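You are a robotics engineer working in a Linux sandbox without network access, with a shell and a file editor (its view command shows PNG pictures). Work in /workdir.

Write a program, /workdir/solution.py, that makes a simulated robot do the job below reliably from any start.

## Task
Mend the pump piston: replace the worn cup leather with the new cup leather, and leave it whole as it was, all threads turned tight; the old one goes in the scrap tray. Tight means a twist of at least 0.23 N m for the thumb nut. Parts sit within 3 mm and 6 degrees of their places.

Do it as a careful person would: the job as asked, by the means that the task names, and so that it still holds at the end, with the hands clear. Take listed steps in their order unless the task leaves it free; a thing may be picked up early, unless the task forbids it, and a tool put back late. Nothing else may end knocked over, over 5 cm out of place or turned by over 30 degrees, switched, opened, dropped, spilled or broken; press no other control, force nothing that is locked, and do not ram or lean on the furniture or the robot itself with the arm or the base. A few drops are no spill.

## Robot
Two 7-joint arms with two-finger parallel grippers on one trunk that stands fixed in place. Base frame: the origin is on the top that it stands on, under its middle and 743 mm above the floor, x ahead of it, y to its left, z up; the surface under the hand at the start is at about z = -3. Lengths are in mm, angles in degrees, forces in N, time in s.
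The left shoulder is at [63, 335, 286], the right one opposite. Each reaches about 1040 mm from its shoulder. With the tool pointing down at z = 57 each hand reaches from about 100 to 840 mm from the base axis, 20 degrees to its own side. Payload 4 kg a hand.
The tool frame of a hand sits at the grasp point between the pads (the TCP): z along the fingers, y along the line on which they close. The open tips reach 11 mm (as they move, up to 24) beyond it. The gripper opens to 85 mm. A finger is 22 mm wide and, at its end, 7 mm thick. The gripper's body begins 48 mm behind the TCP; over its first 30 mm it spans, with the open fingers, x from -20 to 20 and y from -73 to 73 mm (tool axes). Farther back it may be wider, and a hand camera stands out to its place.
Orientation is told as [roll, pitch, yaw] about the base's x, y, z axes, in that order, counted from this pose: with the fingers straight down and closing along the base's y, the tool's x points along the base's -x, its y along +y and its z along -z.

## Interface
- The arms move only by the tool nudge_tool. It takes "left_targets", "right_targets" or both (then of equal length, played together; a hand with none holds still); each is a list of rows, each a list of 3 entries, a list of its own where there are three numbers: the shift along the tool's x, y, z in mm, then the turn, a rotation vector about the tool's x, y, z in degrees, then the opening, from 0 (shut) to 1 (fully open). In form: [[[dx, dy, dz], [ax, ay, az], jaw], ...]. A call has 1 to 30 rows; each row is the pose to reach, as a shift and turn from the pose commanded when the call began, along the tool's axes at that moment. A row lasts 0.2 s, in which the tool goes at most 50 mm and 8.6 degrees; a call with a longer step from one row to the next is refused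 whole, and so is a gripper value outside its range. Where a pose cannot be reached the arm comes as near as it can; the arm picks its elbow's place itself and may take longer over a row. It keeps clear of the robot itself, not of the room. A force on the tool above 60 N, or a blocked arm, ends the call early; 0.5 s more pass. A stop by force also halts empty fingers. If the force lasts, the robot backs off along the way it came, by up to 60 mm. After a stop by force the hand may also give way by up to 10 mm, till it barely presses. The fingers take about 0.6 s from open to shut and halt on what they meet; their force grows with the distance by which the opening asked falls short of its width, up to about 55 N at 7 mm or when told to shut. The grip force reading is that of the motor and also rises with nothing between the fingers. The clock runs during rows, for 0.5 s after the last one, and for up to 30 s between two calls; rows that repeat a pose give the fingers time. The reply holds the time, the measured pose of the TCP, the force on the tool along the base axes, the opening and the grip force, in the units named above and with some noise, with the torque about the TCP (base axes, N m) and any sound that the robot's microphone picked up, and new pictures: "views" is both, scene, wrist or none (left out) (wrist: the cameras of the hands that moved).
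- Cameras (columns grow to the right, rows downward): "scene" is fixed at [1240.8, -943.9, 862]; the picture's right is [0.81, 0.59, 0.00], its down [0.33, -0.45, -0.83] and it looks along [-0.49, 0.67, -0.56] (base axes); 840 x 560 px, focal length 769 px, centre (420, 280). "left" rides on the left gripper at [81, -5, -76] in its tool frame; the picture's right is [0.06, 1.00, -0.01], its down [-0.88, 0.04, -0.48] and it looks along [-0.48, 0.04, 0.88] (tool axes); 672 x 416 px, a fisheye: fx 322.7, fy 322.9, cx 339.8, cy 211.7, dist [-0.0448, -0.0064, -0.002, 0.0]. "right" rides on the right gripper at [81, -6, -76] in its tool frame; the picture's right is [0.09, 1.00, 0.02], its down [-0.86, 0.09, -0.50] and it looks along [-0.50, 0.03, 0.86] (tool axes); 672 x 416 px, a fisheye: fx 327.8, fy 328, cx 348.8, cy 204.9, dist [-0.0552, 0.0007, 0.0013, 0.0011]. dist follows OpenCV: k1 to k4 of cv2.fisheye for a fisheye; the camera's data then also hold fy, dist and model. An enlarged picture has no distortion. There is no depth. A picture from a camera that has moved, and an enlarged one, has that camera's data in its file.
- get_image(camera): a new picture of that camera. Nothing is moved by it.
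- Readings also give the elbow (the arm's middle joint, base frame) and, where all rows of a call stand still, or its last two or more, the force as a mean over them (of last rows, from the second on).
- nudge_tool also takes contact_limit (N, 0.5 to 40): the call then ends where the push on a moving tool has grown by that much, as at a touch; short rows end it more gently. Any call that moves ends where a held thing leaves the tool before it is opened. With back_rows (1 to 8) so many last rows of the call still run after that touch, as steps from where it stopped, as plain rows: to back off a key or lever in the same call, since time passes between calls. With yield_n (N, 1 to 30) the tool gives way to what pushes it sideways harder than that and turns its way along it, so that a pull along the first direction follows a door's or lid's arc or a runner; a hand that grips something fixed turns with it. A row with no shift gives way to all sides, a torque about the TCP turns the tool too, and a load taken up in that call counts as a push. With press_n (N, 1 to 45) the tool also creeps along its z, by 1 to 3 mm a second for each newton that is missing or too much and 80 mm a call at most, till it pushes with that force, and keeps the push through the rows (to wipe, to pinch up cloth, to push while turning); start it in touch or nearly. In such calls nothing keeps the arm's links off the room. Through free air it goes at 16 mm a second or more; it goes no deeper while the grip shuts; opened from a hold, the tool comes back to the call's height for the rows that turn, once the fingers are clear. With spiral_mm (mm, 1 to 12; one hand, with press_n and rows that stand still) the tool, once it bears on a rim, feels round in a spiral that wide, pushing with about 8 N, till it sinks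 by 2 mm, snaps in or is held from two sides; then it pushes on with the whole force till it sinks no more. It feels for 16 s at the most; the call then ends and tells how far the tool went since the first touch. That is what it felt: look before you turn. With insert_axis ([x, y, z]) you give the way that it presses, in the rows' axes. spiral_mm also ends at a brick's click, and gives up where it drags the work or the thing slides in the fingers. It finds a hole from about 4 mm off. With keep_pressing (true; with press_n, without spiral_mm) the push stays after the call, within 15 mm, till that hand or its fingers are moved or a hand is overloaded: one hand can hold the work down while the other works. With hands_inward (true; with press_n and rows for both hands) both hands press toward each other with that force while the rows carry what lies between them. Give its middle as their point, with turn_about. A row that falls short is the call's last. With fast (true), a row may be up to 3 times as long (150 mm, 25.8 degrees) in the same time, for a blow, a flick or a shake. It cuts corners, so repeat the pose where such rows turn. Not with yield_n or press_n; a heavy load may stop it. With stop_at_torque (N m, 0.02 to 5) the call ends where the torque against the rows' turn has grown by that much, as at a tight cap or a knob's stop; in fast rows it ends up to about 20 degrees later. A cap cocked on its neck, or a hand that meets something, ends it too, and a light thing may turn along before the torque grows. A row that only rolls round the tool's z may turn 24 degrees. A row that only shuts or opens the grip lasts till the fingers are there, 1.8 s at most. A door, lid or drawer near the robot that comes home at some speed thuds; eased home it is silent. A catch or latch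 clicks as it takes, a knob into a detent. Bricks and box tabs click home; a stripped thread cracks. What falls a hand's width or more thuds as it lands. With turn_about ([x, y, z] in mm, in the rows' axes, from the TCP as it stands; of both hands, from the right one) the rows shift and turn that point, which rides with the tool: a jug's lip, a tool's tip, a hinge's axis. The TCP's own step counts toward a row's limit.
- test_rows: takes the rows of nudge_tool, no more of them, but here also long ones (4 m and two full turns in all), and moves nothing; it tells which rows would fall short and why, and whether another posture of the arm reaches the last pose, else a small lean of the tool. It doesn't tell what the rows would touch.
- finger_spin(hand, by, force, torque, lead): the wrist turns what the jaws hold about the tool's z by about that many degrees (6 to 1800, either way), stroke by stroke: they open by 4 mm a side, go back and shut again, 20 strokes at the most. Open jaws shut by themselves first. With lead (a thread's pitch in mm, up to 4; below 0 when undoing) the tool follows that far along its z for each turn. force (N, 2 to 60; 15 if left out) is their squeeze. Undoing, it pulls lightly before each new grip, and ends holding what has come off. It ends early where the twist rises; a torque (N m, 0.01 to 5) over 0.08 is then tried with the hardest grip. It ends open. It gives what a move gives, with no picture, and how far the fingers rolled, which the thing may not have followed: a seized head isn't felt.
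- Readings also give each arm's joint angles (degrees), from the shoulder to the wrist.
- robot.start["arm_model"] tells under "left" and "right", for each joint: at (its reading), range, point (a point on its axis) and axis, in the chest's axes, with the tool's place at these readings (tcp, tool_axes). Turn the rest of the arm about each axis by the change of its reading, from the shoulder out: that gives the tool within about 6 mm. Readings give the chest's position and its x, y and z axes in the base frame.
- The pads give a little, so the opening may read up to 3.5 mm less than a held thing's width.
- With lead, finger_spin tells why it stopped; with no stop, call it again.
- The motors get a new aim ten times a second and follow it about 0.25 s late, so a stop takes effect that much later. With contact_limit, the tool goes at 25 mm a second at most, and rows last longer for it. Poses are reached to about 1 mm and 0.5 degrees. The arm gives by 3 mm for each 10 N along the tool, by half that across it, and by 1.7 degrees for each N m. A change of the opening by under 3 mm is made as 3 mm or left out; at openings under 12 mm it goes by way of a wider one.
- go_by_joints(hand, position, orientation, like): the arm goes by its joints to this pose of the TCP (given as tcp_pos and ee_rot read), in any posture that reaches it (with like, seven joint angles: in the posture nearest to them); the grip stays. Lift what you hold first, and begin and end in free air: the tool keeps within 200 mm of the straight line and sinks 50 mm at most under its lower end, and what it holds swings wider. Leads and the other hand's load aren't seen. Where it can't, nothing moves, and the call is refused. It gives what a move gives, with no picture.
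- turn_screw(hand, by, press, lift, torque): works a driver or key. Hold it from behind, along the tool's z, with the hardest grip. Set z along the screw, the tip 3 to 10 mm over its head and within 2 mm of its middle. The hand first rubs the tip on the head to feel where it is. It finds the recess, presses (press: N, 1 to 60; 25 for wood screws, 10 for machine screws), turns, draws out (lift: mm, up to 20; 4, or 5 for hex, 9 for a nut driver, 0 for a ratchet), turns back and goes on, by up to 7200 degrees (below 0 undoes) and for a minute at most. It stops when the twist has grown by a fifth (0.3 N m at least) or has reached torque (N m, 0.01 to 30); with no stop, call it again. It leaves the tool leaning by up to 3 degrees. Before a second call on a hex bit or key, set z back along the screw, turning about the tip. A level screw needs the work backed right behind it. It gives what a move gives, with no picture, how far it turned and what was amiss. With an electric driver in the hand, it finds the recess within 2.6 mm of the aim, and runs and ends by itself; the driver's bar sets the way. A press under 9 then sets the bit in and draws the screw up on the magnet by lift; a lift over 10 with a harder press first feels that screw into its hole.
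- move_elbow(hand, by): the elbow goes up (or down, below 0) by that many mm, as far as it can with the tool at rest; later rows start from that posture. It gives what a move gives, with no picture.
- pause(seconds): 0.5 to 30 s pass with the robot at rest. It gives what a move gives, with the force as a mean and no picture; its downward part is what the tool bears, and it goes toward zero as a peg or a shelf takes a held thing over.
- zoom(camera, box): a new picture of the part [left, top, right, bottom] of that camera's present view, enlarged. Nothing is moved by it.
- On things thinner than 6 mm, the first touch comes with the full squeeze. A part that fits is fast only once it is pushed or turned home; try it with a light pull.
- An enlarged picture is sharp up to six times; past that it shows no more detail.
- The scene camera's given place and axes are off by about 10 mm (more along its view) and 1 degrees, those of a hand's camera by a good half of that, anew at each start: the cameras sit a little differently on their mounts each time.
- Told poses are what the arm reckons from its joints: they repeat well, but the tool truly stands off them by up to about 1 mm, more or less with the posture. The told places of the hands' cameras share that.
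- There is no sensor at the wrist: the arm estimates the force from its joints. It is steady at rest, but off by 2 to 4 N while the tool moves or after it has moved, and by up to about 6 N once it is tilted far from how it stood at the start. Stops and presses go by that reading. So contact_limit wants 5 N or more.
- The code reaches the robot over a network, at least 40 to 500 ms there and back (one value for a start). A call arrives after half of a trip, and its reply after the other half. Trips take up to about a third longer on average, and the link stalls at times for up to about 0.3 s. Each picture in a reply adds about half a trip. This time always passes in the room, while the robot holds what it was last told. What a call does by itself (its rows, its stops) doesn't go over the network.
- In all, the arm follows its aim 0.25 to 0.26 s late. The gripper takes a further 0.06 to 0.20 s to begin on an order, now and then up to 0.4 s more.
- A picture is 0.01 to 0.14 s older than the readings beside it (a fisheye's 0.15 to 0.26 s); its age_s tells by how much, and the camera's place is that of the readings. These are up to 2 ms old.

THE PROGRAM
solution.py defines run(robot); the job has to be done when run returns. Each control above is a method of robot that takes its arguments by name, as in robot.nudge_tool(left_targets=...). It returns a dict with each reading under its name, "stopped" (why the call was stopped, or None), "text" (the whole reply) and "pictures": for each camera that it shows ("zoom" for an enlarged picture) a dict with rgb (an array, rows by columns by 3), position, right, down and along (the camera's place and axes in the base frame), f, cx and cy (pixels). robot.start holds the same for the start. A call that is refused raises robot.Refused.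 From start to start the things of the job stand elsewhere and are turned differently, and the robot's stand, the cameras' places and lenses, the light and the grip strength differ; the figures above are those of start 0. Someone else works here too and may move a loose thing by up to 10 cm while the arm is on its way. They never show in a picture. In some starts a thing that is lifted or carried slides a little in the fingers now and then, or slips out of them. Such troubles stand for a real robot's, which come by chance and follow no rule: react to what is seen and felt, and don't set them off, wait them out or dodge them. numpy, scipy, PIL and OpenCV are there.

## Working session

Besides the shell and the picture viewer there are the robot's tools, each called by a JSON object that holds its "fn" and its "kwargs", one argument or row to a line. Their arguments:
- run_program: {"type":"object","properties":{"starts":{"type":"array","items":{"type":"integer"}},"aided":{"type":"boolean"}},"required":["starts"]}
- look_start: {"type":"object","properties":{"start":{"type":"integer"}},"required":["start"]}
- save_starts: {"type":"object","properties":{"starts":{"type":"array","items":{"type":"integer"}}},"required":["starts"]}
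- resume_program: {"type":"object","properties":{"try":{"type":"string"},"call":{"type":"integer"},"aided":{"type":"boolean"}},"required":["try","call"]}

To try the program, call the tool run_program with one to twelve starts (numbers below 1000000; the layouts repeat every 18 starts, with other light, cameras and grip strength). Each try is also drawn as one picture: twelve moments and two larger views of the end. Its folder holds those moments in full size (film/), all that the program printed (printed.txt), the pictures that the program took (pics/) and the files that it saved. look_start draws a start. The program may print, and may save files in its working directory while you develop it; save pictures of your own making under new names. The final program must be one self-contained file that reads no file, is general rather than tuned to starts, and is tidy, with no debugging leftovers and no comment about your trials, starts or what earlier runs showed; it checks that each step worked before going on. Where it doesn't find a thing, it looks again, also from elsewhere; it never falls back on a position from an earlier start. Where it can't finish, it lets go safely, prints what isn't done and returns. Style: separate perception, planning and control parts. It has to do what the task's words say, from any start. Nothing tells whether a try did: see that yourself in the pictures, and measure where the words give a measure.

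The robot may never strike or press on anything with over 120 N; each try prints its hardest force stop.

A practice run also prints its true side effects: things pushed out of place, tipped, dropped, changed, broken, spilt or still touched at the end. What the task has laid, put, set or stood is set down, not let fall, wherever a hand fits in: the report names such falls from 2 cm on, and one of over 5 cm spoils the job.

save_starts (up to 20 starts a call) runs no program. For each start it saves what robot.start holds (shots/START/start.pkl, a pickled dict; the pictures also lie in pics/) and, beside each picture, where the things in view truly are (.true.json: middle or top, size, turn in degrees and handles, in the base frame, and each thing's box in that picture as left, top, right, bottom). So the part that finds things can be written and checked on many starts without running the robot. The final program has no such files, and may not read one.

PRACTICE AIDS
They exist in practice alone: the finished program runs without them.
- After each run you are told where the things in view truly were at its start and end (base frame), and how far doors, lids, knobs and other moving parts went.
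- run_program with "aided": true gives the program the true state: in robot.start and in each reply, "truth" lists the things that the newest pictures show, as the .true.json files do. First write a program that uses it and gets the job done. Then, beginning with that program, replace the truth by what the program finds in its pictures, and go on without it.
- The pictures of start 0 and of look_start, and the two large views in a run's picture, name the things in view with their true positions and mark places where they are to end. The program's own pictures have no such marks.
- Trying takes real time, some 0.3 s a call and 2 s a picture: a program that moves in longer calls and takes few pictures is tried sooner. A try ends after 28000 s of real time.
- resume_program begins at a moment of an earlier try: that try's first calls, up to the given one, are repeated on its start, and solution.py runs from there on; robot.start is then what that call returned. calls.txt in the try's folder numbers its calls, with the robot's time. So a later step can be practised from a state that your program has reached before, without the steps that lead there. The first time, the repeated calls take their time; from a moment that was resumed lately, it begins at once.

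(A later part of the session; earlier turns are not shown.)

```bash
cd /workdir && wc -l dev/src/*.py && cat dev/src/40_task.py
```

```text
  121 dev/src/00_geometry.py
  338 dev/src/10_perception.py
  184 dev/src/12_parts.py
  153 dev/src/14_table.py
  192 dev/src/20_planning.py
  240 dev/src/22_grips.py
  189 dev/src/30_control.py
  594 dev/src/40_task.py
 2011 total
# ======================================================================================
# The job
# ======================================================================================

PITCH = 1.45        # of the rod's thread, at scale 1
TIGHT = 0.35        # N m; 0.23 is asked for
TRIES = 16          # grips for one step
MOST_MISHAPS = 7    # in one step
SURE = 0.68         # evidence for a part that ends the search
DOUBTFUL = 0.55     # the least that counts if the search finds nothing better


class Mender:
    """The robot at the bench: looking, carrying, and the steps of the repair."""

    def __init__(self, robot):
        self.robot = robot
        self.hands = self.right, self.left = Hand(robot, "right"), Hand(robot, "left")
        self.body = robot_cloud([hand.arm for hand in self.hands])
        self.main = self.right      # the hand whose camera is calibrated
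        self.bench = None
        self.parting = None         # while the holder's way has to stay free
        self.bars_at_first = self.bars = 0.0
        self.first_looks = {}       # for each lookout pose, the view from there before the work
        self.mishaps = 0            # with the part in hand
        self.doubted = []           # places where it was taken to be on weak evidence
        self.blocked = []           # grips at it that met something

    @property
    def piston(self):
        return self.bench.piston

    @property
    def scale(self):
        return self.piston.scale

    # ---------------------------------------------------------------- moving about

    def other(self, hand):
        return self.left if hand is self.right else self.right

    def obstacles(self, hand, later=False, **options):
        """What a hand has to keep off: now, or later when the other hand is at rest."""
        other = self.other(hand)
        things = [bench_cloud(self.bench, **options)] if self.bench else []
        return np.vstack([self.body, resting_cloud(other.arm) if later else other.cloud, *things])

    def way_to(self, hand, goal):
        """A free way to a goal, direct or through the rest pose; None if there is none."""
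        arm, cloud = hand.arm, self.obstacles(hand)
        start, goal = arm.unwound(hand.pose, hand.joints), arm.unwound(goal)
        for stops in (start, goal), (start, arm.rest, goal):
            legs = [route(arm, a, b, hand.boxes, cloud, hand.part is not None) for a, b in zip(stops, stops[1:])]
            if all(legs):
                return sum(legs, [])
        return None

    def travel(self, hand, goal):
        if not hand.part:
            hand.raise_elbow()
        way = self.way_to(hand, goal)
        if way is None:
            raise Trouble(f"the {hand.side} hand has no free way")
        hand.move(*way, step=45, turn_step=8.4, settle=1)

    def rest(self, hand):
        if np.linalg.norm(hand.p - hand.arm.rest.p) > 20:
            self.travel(hand, hand.arm.rest)

    def choose(self, hand, poses, lift, at, liked=None):
        """The best of some poses for working at a place."""
        pose = roomiest(hand.arm, poses, lift, hand.boxes, self.obstacles(hand, but=at), liked)
        if pose is None:
            raise Trouble(f"the {hand.side} hand has no room or reach there")
        return pose

    # ---------------------------------------------------------------- looking

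    def visits(self, poses):
        """Take the main hand to each of the poses that is free, in turn."""
        hand = self.main
        self.rest(self.other(hand))
        for pose in poses:
            if hand.arm.reaches(pose) and gap(pose, hand.boxes, self.obstacles(hand)) > 15 and self.way_to(hand, pose):
                self.travel(hand, pose)
                yield pose

    def wide_views(self, targets, height, turns=(0, -90, 90)):
        """Pictures of some places from above, each taken into the bench's map."""
        for turned, target in itertools.product(turns, targets):
            for _ in self.visits([lookout(self.main.arm, target, turned, height)]):
                view = self.main.look()
                self.bench.take_in(view)
                yield view

    def all_round(self, radius):
        return [self.piston.foot + radius * level(angle) for angle in range(0, 360, 60)]

    def get_ready(self):
        for hand in self.hands:
            start = hand.arm.unwound(hand.pose, hand.joints)
            hand.go(start, Pose(at_height(start.p, HIGH), start.heading), hand.arm.rest, step=45)
            if np.abs(hand.joints - hand.arm.posture(hand.arm.rest)).max() > 15:
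                hand.swing_to(hand.arm.rest)

    def survey(self):
        """Find the piston, calibrate a hand camera on it, and map the table."""
        scene = View.of(self.robot.get_image(camera="scene")["pictures"]["scene"])
        for guess in likely_pistons(scene, Piston(np.array([400.0, 0.0, -3.0])), 550)[:4]:
            sightings, looks = self.look_from_afar(guess)
            if len(sightings) >= 2:
                break
        else:
            raise Trouble("the piston is not to be seen")
        error, piston = calibrated(sightings, finely=False)
        self.bench = Bench(piston, [view.corrected(error) for _, view in looks])
        near = self.look_from_near()
        self.main.camera_error, piston = calibrated(sightings + near)
        self.first_looks = {pose: view.corrected(self.main.camera_error) for pose, view in looks}
        self.bench = Bench(piston, self.first_looks.values())
        sidelong = [view.corrected(self.main.camera_error) for view, _ in near if apart(view.eye, piston.foot) > 60]
        bars = [bar_in(view.past(piston.seated(NUT)), piston.seated(CAGE)) for view in sidelong]
        self.bars_at_first = self.bars = quarter_mean([bar for bar in bars if bar is not None])
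        self.find_tray(self.bench.tray or tray_in(scene, guess))
        self.find(NEW)

    def look_from_afar(self, guess):
        """Sightings of the piston near a guess, and wide views, from high up on all sides."""
        sightings, looks = [], []
        able = [hand for hand in self.hands if apart(guess.foot, hand.arm.shoulder) > 280
                and hand.arm.reaches(Pose(guess.foot + 40 * UP, hand.arm.azimuth(guess.foot)))]
        self.main = (able or self.hands)[0]
        poses = [lookout(self.main.arm, guess.foot, turned, HIGH) for turned in (-135, -45, 45, 135, 90, 0, -90)]
        for pose in self.visits(poses):
            looks.append((pose, self.main.look()))
            view = self.main.look(guess.top - 30 * UP, 110)
            sightings += [(view, seen) for seen in [piston_in(view, guess, 60)] if seen]
            if len(looks) >= 4 and len(sightings) != 1:
                break
        return sightings, looks

    def look_from_near(self):
        """Sightings of the piston from as near as the hand will work on it."""
        hand, sightings = self.main, []
        poses = [Pose(self.piston.top, hand.arm.azimuth(self.piston.foot) + turned * hand.arm.sense, tilt)
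                 for turned, tilt in ((110, 0), (80, 40), (0, 0), (-100, 0), (-80, 40), (-50, 0), (50, 0))]
        for _ in self.visits(pose.shifted(-30 * pose.axes[:, 2]) for pose in poses):
            view = hand.look(self.piston.top - 20 * UP)
            sightings += [(view, seen) for seen in [piston_in(view, self.piston, 20)] if seen]
            if len(sightings) == 4:
                break
        if len(sightings) < 3:
            raise Trouble("the piston does not show clearly from near")
        return sightings

    def find_tray(self, guess):
        known = self.bench.tray
        for targets in [guess.p] if guess else [], self.all_round(260):
            for _ in self.wide_views(targets, 330):
                if self.bench.tray is not known:
                    return
        raise Trouble("the scrap tray is not to be seen")

    def find(self, part):
        """Look for a part where it was last, on the rod, and all over the table, till it shows beyond doubt."""
        last = None if self.bench.on_rod(part) else self.bench.places.get(part)
        self.bench.places.pop(part, None)
        if self.mishaps and not last and self.seen_on_rod(part):
            return self.bench.places[part]
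        tried, best = [], Sighting()
        for guess, credit in self.guesses(part, last):
            if credit or all(apart(guess.middle, other) > 15 for other in tried):
                tried.append(guess.middle)
                seen = self.look_at(part, guess)
                if seen.solid and seen.evidence < SURE:
                    credit -= 0.05 * sum(apart(seen.solid.middle, other) < 12 for other in self.doubted)
                if seen.evidence + credit > best.evidence:
                    best = replace(seen, evidence=seen.evidence + credit)
                if best.evidence > SURE:
                    break
        if best.evidence < DOUBTFUL:
            raise Trouble(f"the {part.name} is not to be seen")
        if best.evidence < SURE + 0.1:
            self.doubted.append(best.solid.middle)
        self.note(part, best.solid, best.view)
        return best.solid

    def guesses(self, part, last):
        """Places for a part with the credit they earn: its last, changed ones, the piston, those of its outline."""
        if last:
            yield last, 0.05
        self.main.opening = FULL_OPENING
        poses = self.visits(self.first_looks if last or self.mishaps else ())
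        pairs = [(self.first_looks[pose], self.main.look()) for pose in poses]
        spots = self.bench.changed_spots(pairs, part) if len(pairs) > 1 else ()
        for spot, credit in zip(spots, (0.15, 0.08, 0.05, 0.05, 0.05)):
            yield part.solid(at_height(spot, self.piston.table), self.scale), credit
        if self.mishaps:
            yield part.solid(self.piston.rod.middle, self.scale), 0.0
        for view in self.wide_views([self.piston.foot, *self.all_round(170)], 240, turns=(0, -90)):
            for guess in self.bench.likely_places(view, part)[:2]:
                yield guess, 0.0

    def look_at(self, part, guess):
        """What a close look shows of a part near a guess, however it lies."""
        views = self.close_views(part, guess)
        first = next(views, None)
        if first is None:
            return Sighting()
        if guess.lean < 1 and not self.mishaps:
            solid = part_in(first, part, guess, 12, 2)
            if solid and clearness(first, solid) > 0.7 and lead_over_flipped(first, part, solid) > 0.05:
                return Sighting(1.0, solid, first)
        floors = self.bench.floors(guess.middle, 30)
        others = [solid for other, solid in self.bench.places.items()
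                  if not (part is CAGE and self.bench.on_rod(other))]
        return fallen_part_in([first, *views], part, guess, floors, others)

    def close_views(self, part, guess):
        """Enlarged pictures of a guessed place from close by, the second at right angles to the first."""
        hand, liked = self.main, None
        self.rest(self.other(hand))
        hand.opening = self.scale * part.width + part.spread
        cloud = self.obstacles(hand)
        options = close_lookouts(guess.middle, guess.height / 2 + (90 if self.mishaps else 60))
        cover = [self.piston.stand, self.piston.rod, *self.bench.places.values()]
        for _ in range(2):
            free = (roomiest(hand.arm, poses, 30, hand.boxes, cloud, liked) for poses in options)
            pose = next(filter(None, free), None)
            if pose is None:
                return
            self.travel(hand, pose)
            liked = pose.heading + 90
            yield hand.look(guess.middle, max(guess.radius, guess.height / 2) + 30).past(*cover)

    def note(self, part, solid, view):
        """Note where a part is seen, and the bearing of the cage's bars if it may have been turned."""
        self.bench.place(part, solid)
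        bar = bar_in(view, solid) if part is CAGE and solid.lean < 1 else None
        if bar is not None and abs(wrap(bar - self.bars, 90)) > 4.5:
            self.bars = bar

    def seen_on_rod(self, part):
        """Look at the rod from two sides, and note the part if it is there."""
        hand, rod, seated = self.main, self.piston.rod, self.piston.seated(part)
        hand.opening = max(hand.opening, 50)
        azimuth = hand.arm.azimuth(rod.foot)
        for _ in self.visits(Pose(self.piston.top + 45 * UP, azimuth + turned) for turned in (0, 90)):
            view = hand.look(seated.middle).past(rod)
            solid = part_in(view, part, seated, 2, 8)
            if solid and apart(solid.foot, rod.foot) < 4 and clearness(view, solid) > 0.58:
                self.note(part, solid, view)
                return True
        return False

    # ---------------------------------------------------------------- taking

    def take(self, part, wanted):
        """Grip a part, with the wanted hand if that can, and lift it clear; gives the hand."""
        solid, on_rod = self.bench.places[part], self.bench.on_rod(part)
        if part is FOLLOWER and on_rod and self.bench.on_rod(WORN):
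            return self.part_from_leather()
        lift = self.piston.top[2] - solid.foot[2] + 15 if on_rod else 35
        liked = self.main.pose.heading + 90 + 50 * self.mishaps if self.mishaps or not (on_rod or part.tilt) else None
        for hand in wanted, self.other(wanted):
            cloud = self.obstacles(hand, later=True, but=solid.middle)
            for grips in grip_choices(part, solid, self.scale)[:1 if on_rod else None]:
                poses = [pose for pose in grips.poses if not any(grip_alike(pose, other) for other in self.blocked)]
                for pose in ranked(hand.arm, poses, lift, hand_boxes(grips.opening), cloud, liked):
                    self.rest(self.other(hand))
                    self.grip(hand, part, grips, pose, lift)
                    if part is NUT and on_rod:
                        self.unscrew(hand)
                    self.lift_clear(hand)
                    return hand
        self.blocked.clear()
        raise Trouble("no hand has room to grip it")

    def grip(self, hand, part, grips, pose, lift):
        hand.opening, width = grips.opening, grips.width
        self.travel(hand, pose.raised(lift))
        hand.move(pose.raised(25), step=20)
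        hand.go(pose, step=5, settle=1, contact_limit=8)
        if hand.p[2] > pose.p[2] + 3:
            self.blocked.append(pose)
            raise Trouble("the fingers met something on their way down")
        hand.set_opening(width - part.squeeze)
        closed = hand.width
        if not (hand.squeezes and -7.5 < closed - width < 2.5):
            hand.set_opening(grips.opening)
            raise Trouble(f"the fingers closed to {closed:.0f} mm instead of {width:.0f}")
        hand.part, hand.load = part, in_tool(part, self.bench.places.pop(part), hand.p, hand.axes)
        self.bars -= hand.pose.heading * (part is CAGE)

    def lift_clear(self, hand):
        shifts = lifting(hand.part, hand.carried, self.piston)
        hand.move(*map(hand.pose.shifted, shifts), step=8, settle=1)

    def unscrew(self, hand):
        """Turn the gripped nut stroke by stroke, till a light pull brings it along."""
        middle, pose = hand.arm.azimuth(hand.p), hand.pose
        for _ in range(20):
            hand.set_opening(self.scale * NUT.width + 9)
            hand.spin(middle, -120, pose.p[2])
            hand.set_opening(0)
            pose = pose.raised(self.scale * PITCH * 240 / 360)
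            hand.spin(middle, 120, pose.p[2], stop_at_torque=1.2, bound=True)
            if not hand.grips:
                raise Trouble("the nut left the fingers")
            if hand.carried.foot[2] > self.piston.top[2] - 6.5 * self.scale and hand.comes_along(3):
                return
        raise Trouble("the nut does not come off")

    def part_from_leather(self):
        """Draw the follower out of the worn leather with the left hand while the right holds that back."""
        holder, puller = self.right, self.left
        plan = self.plan_parting()
        self.rest(puller)
        holder.opening = 80
        self.rest(holder)
        holder.swing_to(plan.way[0], bend=-1)
        holder.move(*plan.way[1:], settle=1)
        grips = upright_grips(FOLLOWER, self.bench.places[FOLLOWER], self.scale, 0)
        self.grip(puller, FOLLOWER, grips, plan.pull, self.scale * 80 + 15)
        for squeeze in (WORN.squeeze, 12, 16):
            puller.move(replace(puller.pose, p=at_height(puller.p, plan.pull.p[2] + plan.LIFT)), step=5, settle=1)
            holder.go(plan.hold, step=5, contact_limit=10)
            if np.linalg.norm(holder.p - plan.hold.p) > 5:
                raise Trouble("the holding hand met something")
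            holder.set_opening(self.scale * WORN.width - squeeze)
            clung = holder.grips
            puller.move(puller.pose.raised(25), step=3, settle=2, bound=True)
            parted = holder.grips or not clung
            if holder.grips:
                holder.go(plan.lowered, step=5, contact_limit=10)
            holder.set_opening(80)
            holder.move(plan.way[-1], step=15)
            if parted:
                self.lift_clear(puller)
                return puller
        raise Trouble("the worn leather does not come off the follower")

    def plan_parting(self):
        cloud = np.vstack([self.body, bench_cloud(self.bench, but=self.piston.foot, past_edge=False)])
        self.parting = planned_parting(self.right.arm, self.left.arm, self.piston, cloud)
        return self.parting

    def is_holder(self, hand):
        return self.parting and hand is self.right and hand.pose.tilt > 65

    def withdraw_holder(self):
        """Take the right hand back up the holder's way, if it is there, and straighten its wrist."""
        holder = self.right
        if self.is_holder(holder):
            holder.set_opening(80)
            holder.move(self.parting.way[-1], step=15)
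            self.rest(self.left)
            holder.move(*self.parting.way[::-1])
            holder.swing_to(holder.arm.rest)

    # ---------------------------------------------------------------- putting

    def park(self, hand):
        """Set the held part down on a free spot, upright if it can be, so that it is easy to take again."""
        pose = next(itertools.chain(self.parkings(hand, easy=1), self.parkings(hand, easy=4)), None)
        if pose is None:
            raise Trouble("there is no free spot on the table")
        self.set_down(hand, pose, 25, 14)

    def parkings(self, hand, easy):
        """Poses for setting the held part down where one of so many of the most useful grips is free."""
        part, load, taker = hand.part, hand.load, self.hand_for(hand.part)
        cloud, later = self.obstacles(hand), self.obstacles(taker, later=True)
        for spot in parking_spots(self.bench, load, cloud, hand.p):
            if self.parting and self.parting.room(cloud_of(part.solid(spot, self.scale))) < 20:
                continue
            poses = placings(load, spot, resting_tilt(part, load))
            for pose in ranked(hand.arm, poses, 25, hand.boxes, cloud, hand.pose.heading):
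                solid = settled(load.moved(pose.p, pose.axes))
                free = (roomiest(taker.arm, grips.poses, 60, hand_boxes(grips.opening), later)
                        for grips in grip_choices(part, solid, self.scale)[:easy])
                if any(free) and self.way_to(hand, pose.raised(25)):
                    yield pose
                if abs(solid.axis[2]) == 1:
                    break

    def set_down(self, hand, pose, lift, leeway, spread=14):
        """Come down to a pose by touch and let go, unless the part lands too high."""
        self.travel(hand, pose.raised(lift))
        if not hand.go(pose.raised(6), step=5, contact_limit=8):
            hand.go(pose.raised(-7), step=2, contact_limit=6)
        hand.check_hold()
        if hand.p[2] > pose.p[2] + leeway:
            raise Trouble("something is in the way under it")
        self.release(hand, lift + 10, spread)

    def release(self, hand, lift, spread):
        part, solid = hand.part, hand.carried
        self.bars += hand.pose.heading * (part is CAGE)
        hand.set_opening(hand.width + spread)
        hand.part = hand.load = None
        self.bench.place(part, settled(solid))
        hand.move(hand.pose.raised(lift), step=15)

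    def scrap(self, hand):
        """Lay the held leather in the tray, and see that it lies there."""
        tray = self.bench.tray
        poses = placings(hand.load, tray.p, resting_tilt(WORN, hand.load))
        crosswise = tray.heading + 90 * (tray.size[0] > tray.size[1])
        self.set_down(hand, self.choose(hand, poses, 55, tray.p, crosswise), 45, 16, spread=7)
        self.find_tray(tray)
        guess = self.bench.places[WORN]
        solid = part_in(self.main.look(guess.middle, 80), WORN, guess, 25, 6)
        if not self.bench.in_tray(solid or self.find(WORN)):
            raise Trouble("it does not lie in the tray")

    def over_rod(self, hand):
        """Hold the part just over the rod; gives the pose at which it would be seated."""
        seated, headings = self.piston.seated(hand.part), HEADINGS
        if hand.part is CAGE:
            headings = self.bars_at_first - self.bars + np.arange(0, 360, 90)
        drop = self.piston.top[2] - seated.foot[2]
        poses = placings(hand.load, seated.foot, upright_tilt(hand.load), headings)
        pose = self.choose(hand, poses, drop + 15, seated.foot)
        self.travel(hand, pose.raised(drop + 15))
        self.check_load(hand)
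        hand.move(pose.raised(drop + 5), step=5, settle=1)
        return pose

    def check_load(self, hand):
        """See that the held part is upright and has not slid in the fingers; after mishaps, touch tells the latter."""
        expected = hand.carried
        view = hand.look(expected.middle, expected.radius + 25)
        seen = part_in(view, hand.part, expected, 5, 4)
        if lead_over_flipped(view, hand.part, seen or expected) < -0.15:
            hand.load = hand.load.pointing(-hand.load.axis)
            raise Trouble("it is held upside down")
        slid = seen is None or np.linalg.norm(np.cross(seen.foot - expected.foot, unit(expected.middle - view.eye))) > 3
        if slid and self.mishaps < 2:
            raise Trouble("it has slid in the fingers")

    def thread(self, hand):
        """Slide the held part down the rod onto its seat, and see that it sits there."""
        part = hand.part
        seat = self.over_rod(hand).p[2]
        above = hand.p[2]
        self.slide_down(hand, seat)
        if hand.p[2] > seat + 8:
            hand.feel_for_hole()
            self.slide_down(hand, seat)
        if hand.p[2] > seat + 8:
            raise Trouble("it does not go down the rod")
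        self.release(hand, max(above - hand.p[2], 0) + 12, part.spread)
        self.check_seated(part)

    @staticmethod
    def slide_down(hand, seat):
        """Lower the held part till it touches; the cage may catch on the rubber, which fits closely in it."""
        hand.lower_to(seat - 6, step=2.5, contact_limit=8)
        if hand.part is CAGE:
            hand.wriggle_to(seat)

    def check_seated(self, part):
        if not (self.seen_on_rod(part) and self.bench.is_seated(part)):
            raise Trouble("it does not show on its seat")
        if not self.is_turned_right(part):
            raise Trouble("it is not turned as it was")

    def is_turned_right(self, part):
        return part is not CAGE or abs(wrap(self.bars - self.bars_at_first, 90)) < 5

    def screw_on(self, hand):
        """Start the held nut on its thread, run it down and tighten it."""
        seat = self.over_rod(hand).p[2]
        above, middle, pitch = hand.p[2], hand.arm.azimuth(hand.p), self.scale * PITCH
        hand.lower_to(seat, step=2, contact_limit=6)
        if hand.p[2] > above - 7:
            hand.feel_for_hole()
        z = hand.p[2] - 1
        for _ in range(6):
            z -= pitch * (wrap(hand.pose.heading - middle) + 120) / 360
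            hand.spin(middle, -120, z, stop_at_torque=0.5, bound=True)
            hand.check_hold()
            hand.set_opening(self.scale * NUT.width + 9)
            hand.spin(middle, 120, z)
            hand.set_opening(0)
        tight = any(hand.tightens(pitch, TIGHT) for _ in range(4))
        self.release(hand, 35, NUT.spread)
        if not tight:
            raise Trouble("it does not get tight")
        self.check_seated(NUT)

    # ---------------------------------------------------------------- the steps

    def bring(self, part, put):
        """Take a part and put it somewhere; after a mishap, look for it and try again."""
        self.mishaps, self.doubted, self.blocked, dealt_with = 0, [], [], 0
        for _ in range(TRIES):
            try:
                if self.mishaps > dealt_with:
                    self.free_hands()
                    dealt_with = self.mishaps
                if part is WORN:
                    self.find_tray(self.bench.tray)
                if self.mishaps or not self.bench.on_rod(part):
                    self.find(part)
                if self.fell_into_place(part, put):
                    return
                wanted = self.hand_for(part)
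                hand = self.take(part, wanted)
                done = is_ready(part, hand.load, self.scale) and (hand is wanted or put == self.park)
                (put if done else self.park)(hand)
                self.withdraw_holder()
                if done:
                    return
            except (Trouble, self.robot.Refused) as trouble:
                print(f"{part.name}: {trouble}")
                self.mishaps += 1
                if self.mishaps == MOST_MISHAPS:
                    break
        raise Trouble(f"the tries with the {part.name} failed")

    def fell_into_place(self, part, put):
        """Whether a part that got away lies where it is to go."""
        if put == self.scrap:
            return self.mishaps > 2 and self.bench.in_tray(self.bench.places[part])
        return put == self.thread and self.bench.is_seated(part) and (self.is_turned_right(part) or self.mishaps > 2)

    def hand_for(self, part):
        """The hand that is to take a part to its final place."""
        poses = upright_grips(WORN, WORN.solid(self.bench.tray.p, self.scale), self.scale, WORN.tilt).poses
        if part is WORN and not roomiest(self.main.arm, poses, 55, hand_boxes(70), self.body):
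            return self.other(self.main)
        return self.main

    def free_hands(self):
        """Stand what a hand still holds on the table, and draw empty fingers up out of the work."""
        for hand in self.hands[::-1]:
            if self.is_holder(hand):
                continue
            if hand.part and hand.grips:
                try:
                    self.lift_clear(hand)
                    self.park(hand)
                except Trouble:
                    if hand.grips:
                        hand.lower_to(self.piston.table, step=4, contact_limit=8)
            hand.part = hand.load = None
            if hand.squeezes:
                hand.set_opening(max(hand.width, 20) + 10)
            clear = self.piston.top[2] + 45 if apart(hand.p, self.piston.foot) < 30 else self.piston.table + 75
            if hand.p[2] < clear:
                hand.go(hand.pose.raised(clear - hand.p[2]), step=15)
            if not self.way_to(hand, hand.arm.rest):
                hand.go(hand.arm.drawn_in(Pose(at_height(hand.p, HIGH), hand.pose.heading)), contact_limit=12)
                hand.swing_to(hand.arm.rest)
        self.withdraw_holder()

    def mend(self):
        """Do the repair; gives what is left undone, and why."""
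        steps = [(f"take off the {part.name}", part, self.park) for part in STACK[::-1]]
        steps += [("lay the worn cup leather in the scrap tray", WORN, self.scrap)]
        steps += [(f"fit the {part.name}", part, self.thread) for part in (NEW, *STACK[:-1])]
        steps += [("screw the thumb nut tight", NUT, self.screw_on)]
        try:
            self.get_ready()
            self.survey()
            self.plan_parting()
            while steps:
                _, part, put = steps[0]
                self.bring(part, put)
                steps.pop(0)
                if part is FOLLOWER:
                    self.parting = None
        except (Trouble, self.robot.Refused) as trouble:
            print(f"Stopped: {trouble}. Not done: {'; '.join(name for name, _, _ in steps)}.")
        else:
            print("The piston is mended.")
        self.stand_back()

    def stand_back(self):
        for _ in range(3):
            try:
                if self.bench:
                    self.free_hands()
                for hand in self.hands:
                    self.rest(hand)
                return
            except (Trouble, self.robot.Refused) as trouble:
                print(f"The hands are not at rest: {trouble}.")


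def run(robot):
    Mender(robot).mend()
```

```bash
cd /workdir && cat dev/src/22_grips.py && cat dev/mk.sh dev/ed.py dev/ev.sh && ls runs | tail -5
```

```text
def hand_cloud(pose, opening):
    """Points all through a hand."""
    points = [list(itertools.product(*(np.linspace(a, b, int((b - a) / 16) + 2) for a, b in box.T)))
              for box in hand_boxes(opening)]
    return pose.p + np.vstack(points) @ pose.axes.T


def limb_cloud(*joints):
    """Points round the links between an arm's joints."""
    links = [Solid(np.array([(0, 55, -40, np.linalg.norm(b - a) + 40)]), a, unit(b - a))
             for a, b in zip(joints, joints[1:])]
    return np.vstack([cloud_of(link)[::3] for link in links])


def resting_cloud(arm):
    return np.vstack([hand_cloud(arm.rest, FULL_OPENING), limb_cloud(arm.shoulder, *arm.links(arm.rest))])


def clutter_cloud(bench, past_edge=True):
    """Points on the skin of the bench's heights, with or without those past the table's edge."""
    heights = bench.heights
    if not past_edge:
        hull = cv2.convexHull(np.argwhere(heights.T == 0))
        heights = heights * cv2.fillConvexPoly(np.zeros(heights.shape), hull, 1)
    lowest = ndimage.minimum_filter(heights, 3)
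    return np.vstack([(bench.grid + (heights - depth)[..., None] * UP)[(heights > depth) & (heights - depth >= lowest)]
                      for depth in np.arange(0, TALLEST, 15)])


def oblong_cloud(oblong):
    """Points on a plate's top or a tray's rim."""
    points = level_grid(oblong.p, 120, 4.0)
    inset = oblong.inset(points)
    return points[(inset > 0) & (inset < (6 if oblong.rim else np.inf))] + oblong.rim * UP


def bench_cloud(bench, but=np.full(3, 1e6), past_edge=True):
    """Points on all that stands on the table, but for what stands at one place."""
    solids = [bench.piston.stand, bench.piston.rod, *bench.places.values()]
    clouds = [cloud_of(solid) for solid in solids if apart(solid.middle, but) > 8]
    clouds += [oblong_cloud(oblong) for oblong in (bench.plate, bench.jaws, bench.tray)
               if oblong and oblong.inset(but) < 1.5 * oblong.rim]
    return np.vstack([clutter_cloud(bench, past_edge), *clouds])


HEADINGS = np.arange(-180.0, 180.0, 10.0)
TILTS = -42.0, 58.0  # between these the hand keeps off the table


def gripping(part, solid, scale, heading, tilt):
    """The pose at which the fingertips pinch an upright part."""
    pose = Pose(solid.at(scale * part.pinch), heading, tilt)
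    return pose.shifted(pose.axes @ [tilt / 8, 0, 5 - tip_reach(scale * part.width)])


def gripping_fallen(solid, heading, tilt):
    """The pose at which the fingertips pinch a fallen part across its widest ring."""
    _, radius, low, high = max(solid.tubes, key=lambda tube: (tube[1], tube[3]))
    pinch, aside = solid.at((low + high) / 2), tilt / 8 * (abs(solid.axis[2]) > 0.8)
    corner = 5 * np.cos(np.radians(tilt)) + (11 - abs(aside)) * abs(np.sin(np.radians(tilt)))
    pose = Pose(at_height(pinch, max(pinch[2], solid.lowest + corner + 2)), heading, tilt)
    return pose.shifted(pose.axes @ [aside, 0, 5 - tip_reach(2 * radius)])


@dataclass(frozen=True)
class Grips:
    """Poses for gripping a part, how wide it is there, and how far the fingers open for it."""
    poses: list
    width: float
    opening: float


def upright_grips(part, solid, scale, tilt):
    poses = [gripping(part, solid, scale, heading, tilt) for heading in HEADINGS]
    return Grips(poses, scale * part.width, scale * part.width + part.spread)


def grip_choices(part, solid, scale):
    """Groups of grips for a part, the most useful first.

    A fallen part is righted by tilting the hand about the line on which its fingers close, from
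    upside down by way of its side. The later groups only serve to carry a part to a better place;
    the last takes it by its faces, for when it has rolled up against something.
    """
    if solid.lean < 1:
        return [upright_grips(part, solid, scale, tilt) for tilt in (part.tilt, 20, 40 - part.tilt, -25, 55)]
    toward, width = bearing(solid.axis), 2 * solid.radius
    swing = solid.lean - part.side * (solid.lean > part.side + 12)
    senses = HEADINGS if solid.lean > 179 else (0, 180) if part.either_way and solid.lean > 80 else (0,)
    groups = []
    for spare in 0, 18 * (solid.lean <= part.side + 12):
        ahead = np.clip(TILTS[1] - 8 - swing + spare, TILTS[0], 0)
        back = np.clip(TILTS[0] + 2 + swing - spare, 0, TILTS[1])
        groups.append([(toward + sense + turned, tilt)
                       for sense in senses for turned, tilt in ((0, ahead), (180, back))])
    for askew, tilts in itertools.product((0.1, 0.45), ((0, -20, 25), (-40, 50))):
        headings = [heading for heading in toward + HEADINGS if abs(solid.axis @ level(heading + 90)) < askew]
        groups.append(itertools.product(headings, tilts))
    choices = [Grips([gripping_fallen(solid, *grip) for grip in group], width, width + 16) for group in groups]
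    if abs(solid.axis[2]) < 0.55:
        poses = [Pose(solid.middle + aside * level(toward + 90), toward + turned, tilt)
                 for aside, turned, tilt in itertools.product((0, -8, 8), (-90, 90), (0, -20, 25, 45))]
        choices.append(Grips([pose.shifted((3 - tip_reach(solid.height)) * pose.axes[:, 2]) for pose in poses],
                             solid.height, solid.height + 24))
    return choices


def grip_alike(pose, other):
    return np.linalg.norm(pose.p - other.p) < 15 and abs(wrap(pose.heading - other.heading, 180)) < 30


def lifting(part, solid, piston):
    """The shifts that take a gripped part clear; a cage that leans on the rod first swings off the rubber."""
    if apart(solid.foot, piston.foot) > 15:
        return [25 * UP]
    rise = max(piston.top[2] + 15 - solid.lowest, 0)
    if part is not CAGE or not 10 < solid.lean < 70:
        return [rise * UP]
    aside = piston.foot - solid.foot + 8 * solid.axis
    return [at_height(aside, min(rise, 10)), at_height(aside, rise)]


def in_tool(part, solid, p, axes):
    """A gripped part in the tool frame; the fingers centre it and turn it square."""
    load = solid.moved(-p, axes.T, p)
    axis = unit(load.axis * ([0, 1, 0] if abs(load.axis[1]) > 0.7 else [1, 0, 1]))
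    return load.pointing(-axis if part.either_way and axis[2] > 0 else axis).moved(load.middle * [0, -1, 0])


def upright_tilt(load):
    return bearing([-load.axis[2], load.axis[0]])


def is_ready(part, load, scale):
    """Whether a part is held as it has to be for its final place."""
    pose = gripping(part, part.solid(np.zeros(3), scale), scale, 0, part.tilt)
    return abs(upright_tilt(load) - part.tilt) < 4 and np.linalg.norm(pose.p + pose.axes @ load.foot) < 4


def resting_tilt(part, load):
    """The tilt at which to set a load down: upright if that can be, else on its side or upside down."""
    for lean, spare in ((0, 22), (part.side, 8), (-part.side, 8), (180, 22)):
        tilt = wrap(upright_tilt(load) + lean)
        if abs(np.clip(tilt, *TILTS) - tilt) <= spare:
            return float(np.clip(tilt, *TILTS))
    return float(np.clip(upright_tilt(load), *TILTS))


def placings(load, spot, tilt, headings=HEADINGS):
    """The poses at which a load rests on a spot."""
    poses = [Pose(np.zeros(3), heading, tilt) for heading in headings]
    loads = [load.moved(pose.p, pose.axes) for pose in poses]
    return [pose.shifted(there.resting(spot).foot - there.foot) for pose, there in zip(poses, loads)]


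def settled(solid):
    """A solid as it stands once it has dropped flat onto the face that it nearly lies on."""
    if abs(solid.axis[2]) < 0.9:
        return solid
    return solid.pointing(np.sign(solid.axis[2]) * UP).resting(at_height(solid.middle, solid.lowest))


def ranked(arm, poses, lift, boxes, cloud, liked=None):
    """The poses that the arm can come down to by a lift, by room, an easy wrist and a liked heading."""
    merits = []
    for pose in poses:
        descent = [pose.raised(share * lift) for share in (1, 0.5, 0)]
        if all(map(arm.reaches, descent)):
            room = min(gap(there, boxes, cloud, 25.0) for there in descent)
            roll, bend, spin = np.abs(arm.posture(pose)[4:])
            cost = 0.03 * (roll + spin) + 0.3 * max(0, 38 - bend) + 0.1 * max(0, spin - 120)
            if liked is not None:
                cost += 0.12 * abs(wrap(pose.heading - liked, 180))
            if room > 2:
                merits.append((room - cost, pose))
    for _, pose in sorted(merits, key=lambda one: -one[0]):
        if route(arm, arm.rest, arm.unwound(pose.raised(lift)), boxes, cloud):
            yield pose


def roomiest(*arguments):
    return next(ranked(*arguments), None)


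def close_lookouts(target, least):
    """Groups of poses whose camera sees a target aslant from some height on, the nearest first."""
    groups = [[Pose(target + height * UP + (height / 2 - 40) * level(heading), heading) for heading in HEADINGS]
              for height in (least, 145, 240, 340)]
    return groups + [[Pose(target + 145 * UP, heading, 40) for heading in HEADINGS]]


def parking_spots(bench, solid, cloud, near):
    """Places on the table for a part, the best first: with room all round, and near a point."""
    spots = np.array([bench.piston.foot + radius * level(angle) for radius in range(90, 250, 12) for angle in HEADINGS])
    room = KDTree(cloud[cloud[:, 2] < bench.piston.table + 120, :2]).query(spots[:, :2])[0] - solid.radius
    merit = np.minimum(room, 48 + 0.6 * solid.height) - 0.12 * np.linalg.norm((spots - near)[:, :2], axis=1)
    return spots[best_apart(spots, (room > 15) * (merit + 100), 80, 30)]


@dataclass(frozen=True, eq=False)
class Parting:
    """How two hands part the follower from the worn leather that clings to it.

    The puller takes the follower from above and lifts both. The holder, with its wrist bent
    backward, comes down its way and in from the side, holds the leather back, and lowers it.
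    """
    LIFT = 30.0
    pull: Pose
    way: list
    hold: Pose
    lowered: Pose

    def room(self, cloud):
        poses = subdivided([*self.way, self.hold, self.lowered, self.way[-1]], 30.0)
        return min(gap(pose, hand_boxes(FULL_OPENING), cloud, 25.0) for pose in poses)


def holding(piston, lift, heading, tilt, back=12.0):
    """The pose for gripping the lifted leather from the side."""
    pose = Pose(piston.seated(WORN).at(piston.scale * WORN.pinch + lift), heading, tilt)
    return pose.shifted(-back * pose.axes[:, 2])


def planned_parting(holder, puller, piston, cloud):
    """The parting with most room that both arms reach."""
    plans = []
    for turned, askew in itertools.product(range(25, 101, 5), (-45, 45)):
        heading = holder.azimuth(piston.foot) + turned
        ready = holding(piston, Parting.LIFT, heading, 80, back=70)
        plan = Parting(gripping(FOLLOWER, piston.seated(FOLLOWER), piston.scale, heading + askew, 0),
                       [Pose(at_height(ready.p - 55 * level(heading), 300), heading, 75), ready.raised(90), ready],
                       holding(piston, Parting.LIFT, heading, 80), holding(piston, 10, heading, 72))
        if (all(holder.reaches(pose, -1) for pose in [*plan.way, plan.hold, plan.lowered])
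                and puller.reaches(plan.pull) and puller.reaches(plan.pull.raised(100))):
            plans.append((plan.room(cloud) - 0.1 * abs(turned - 55) - 0.02 * abs(puller.posture(plan.pull)[6]), plan))
    if not plans:
        raise Trouble("the two hands do not both reach the piston")
    return max(plans, key=lambda one: one[0])[1]


#!/bin/bash
cd /workdir; cat dev/src/*.py dev/spy.py "$@" > solution.py; python -c "import runpy;runpy.run_path('solution.py')['run']"
def sub(p,*pairs):
    p='/workdir/dev/src/'+p.removesuffix('.py')+'.py'; s=open(p).read()
    for a,b in pairs:
        assert s.count(a)==1,(p,a,s.count(a)); s=s.replace(a,b)
    open(p,'w').write(s)
def cut(p,a,b,new):
    p='/workdir/dev/src/'+p.removesuffix('.py')+'.py'; s=open(p).read(); i=s.index(a); j=s.index(b,i+1) if b else len(s); open(p,'w').write(s[:i]+new+s[j:])
#!/bin/bash
# ev.sh run from-pattern lines
sed -n "/$2/,\$p" /workdir/runs/$1/log.txt | grep -E '^#(<|  lying|!|DROP|> (park|scrap|thread|screw|grip))' | sed -E 's/array//g; s/ False//g; s/ cpu [0-9]+//; s/ +/ /g; s/ cup leather//g; s/(valve|brass|thumb) //g' | cut -c1-${W:-130} | head -${3:-30}
036_start44
036_start48
037_start101
037_start44
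037_start48
```

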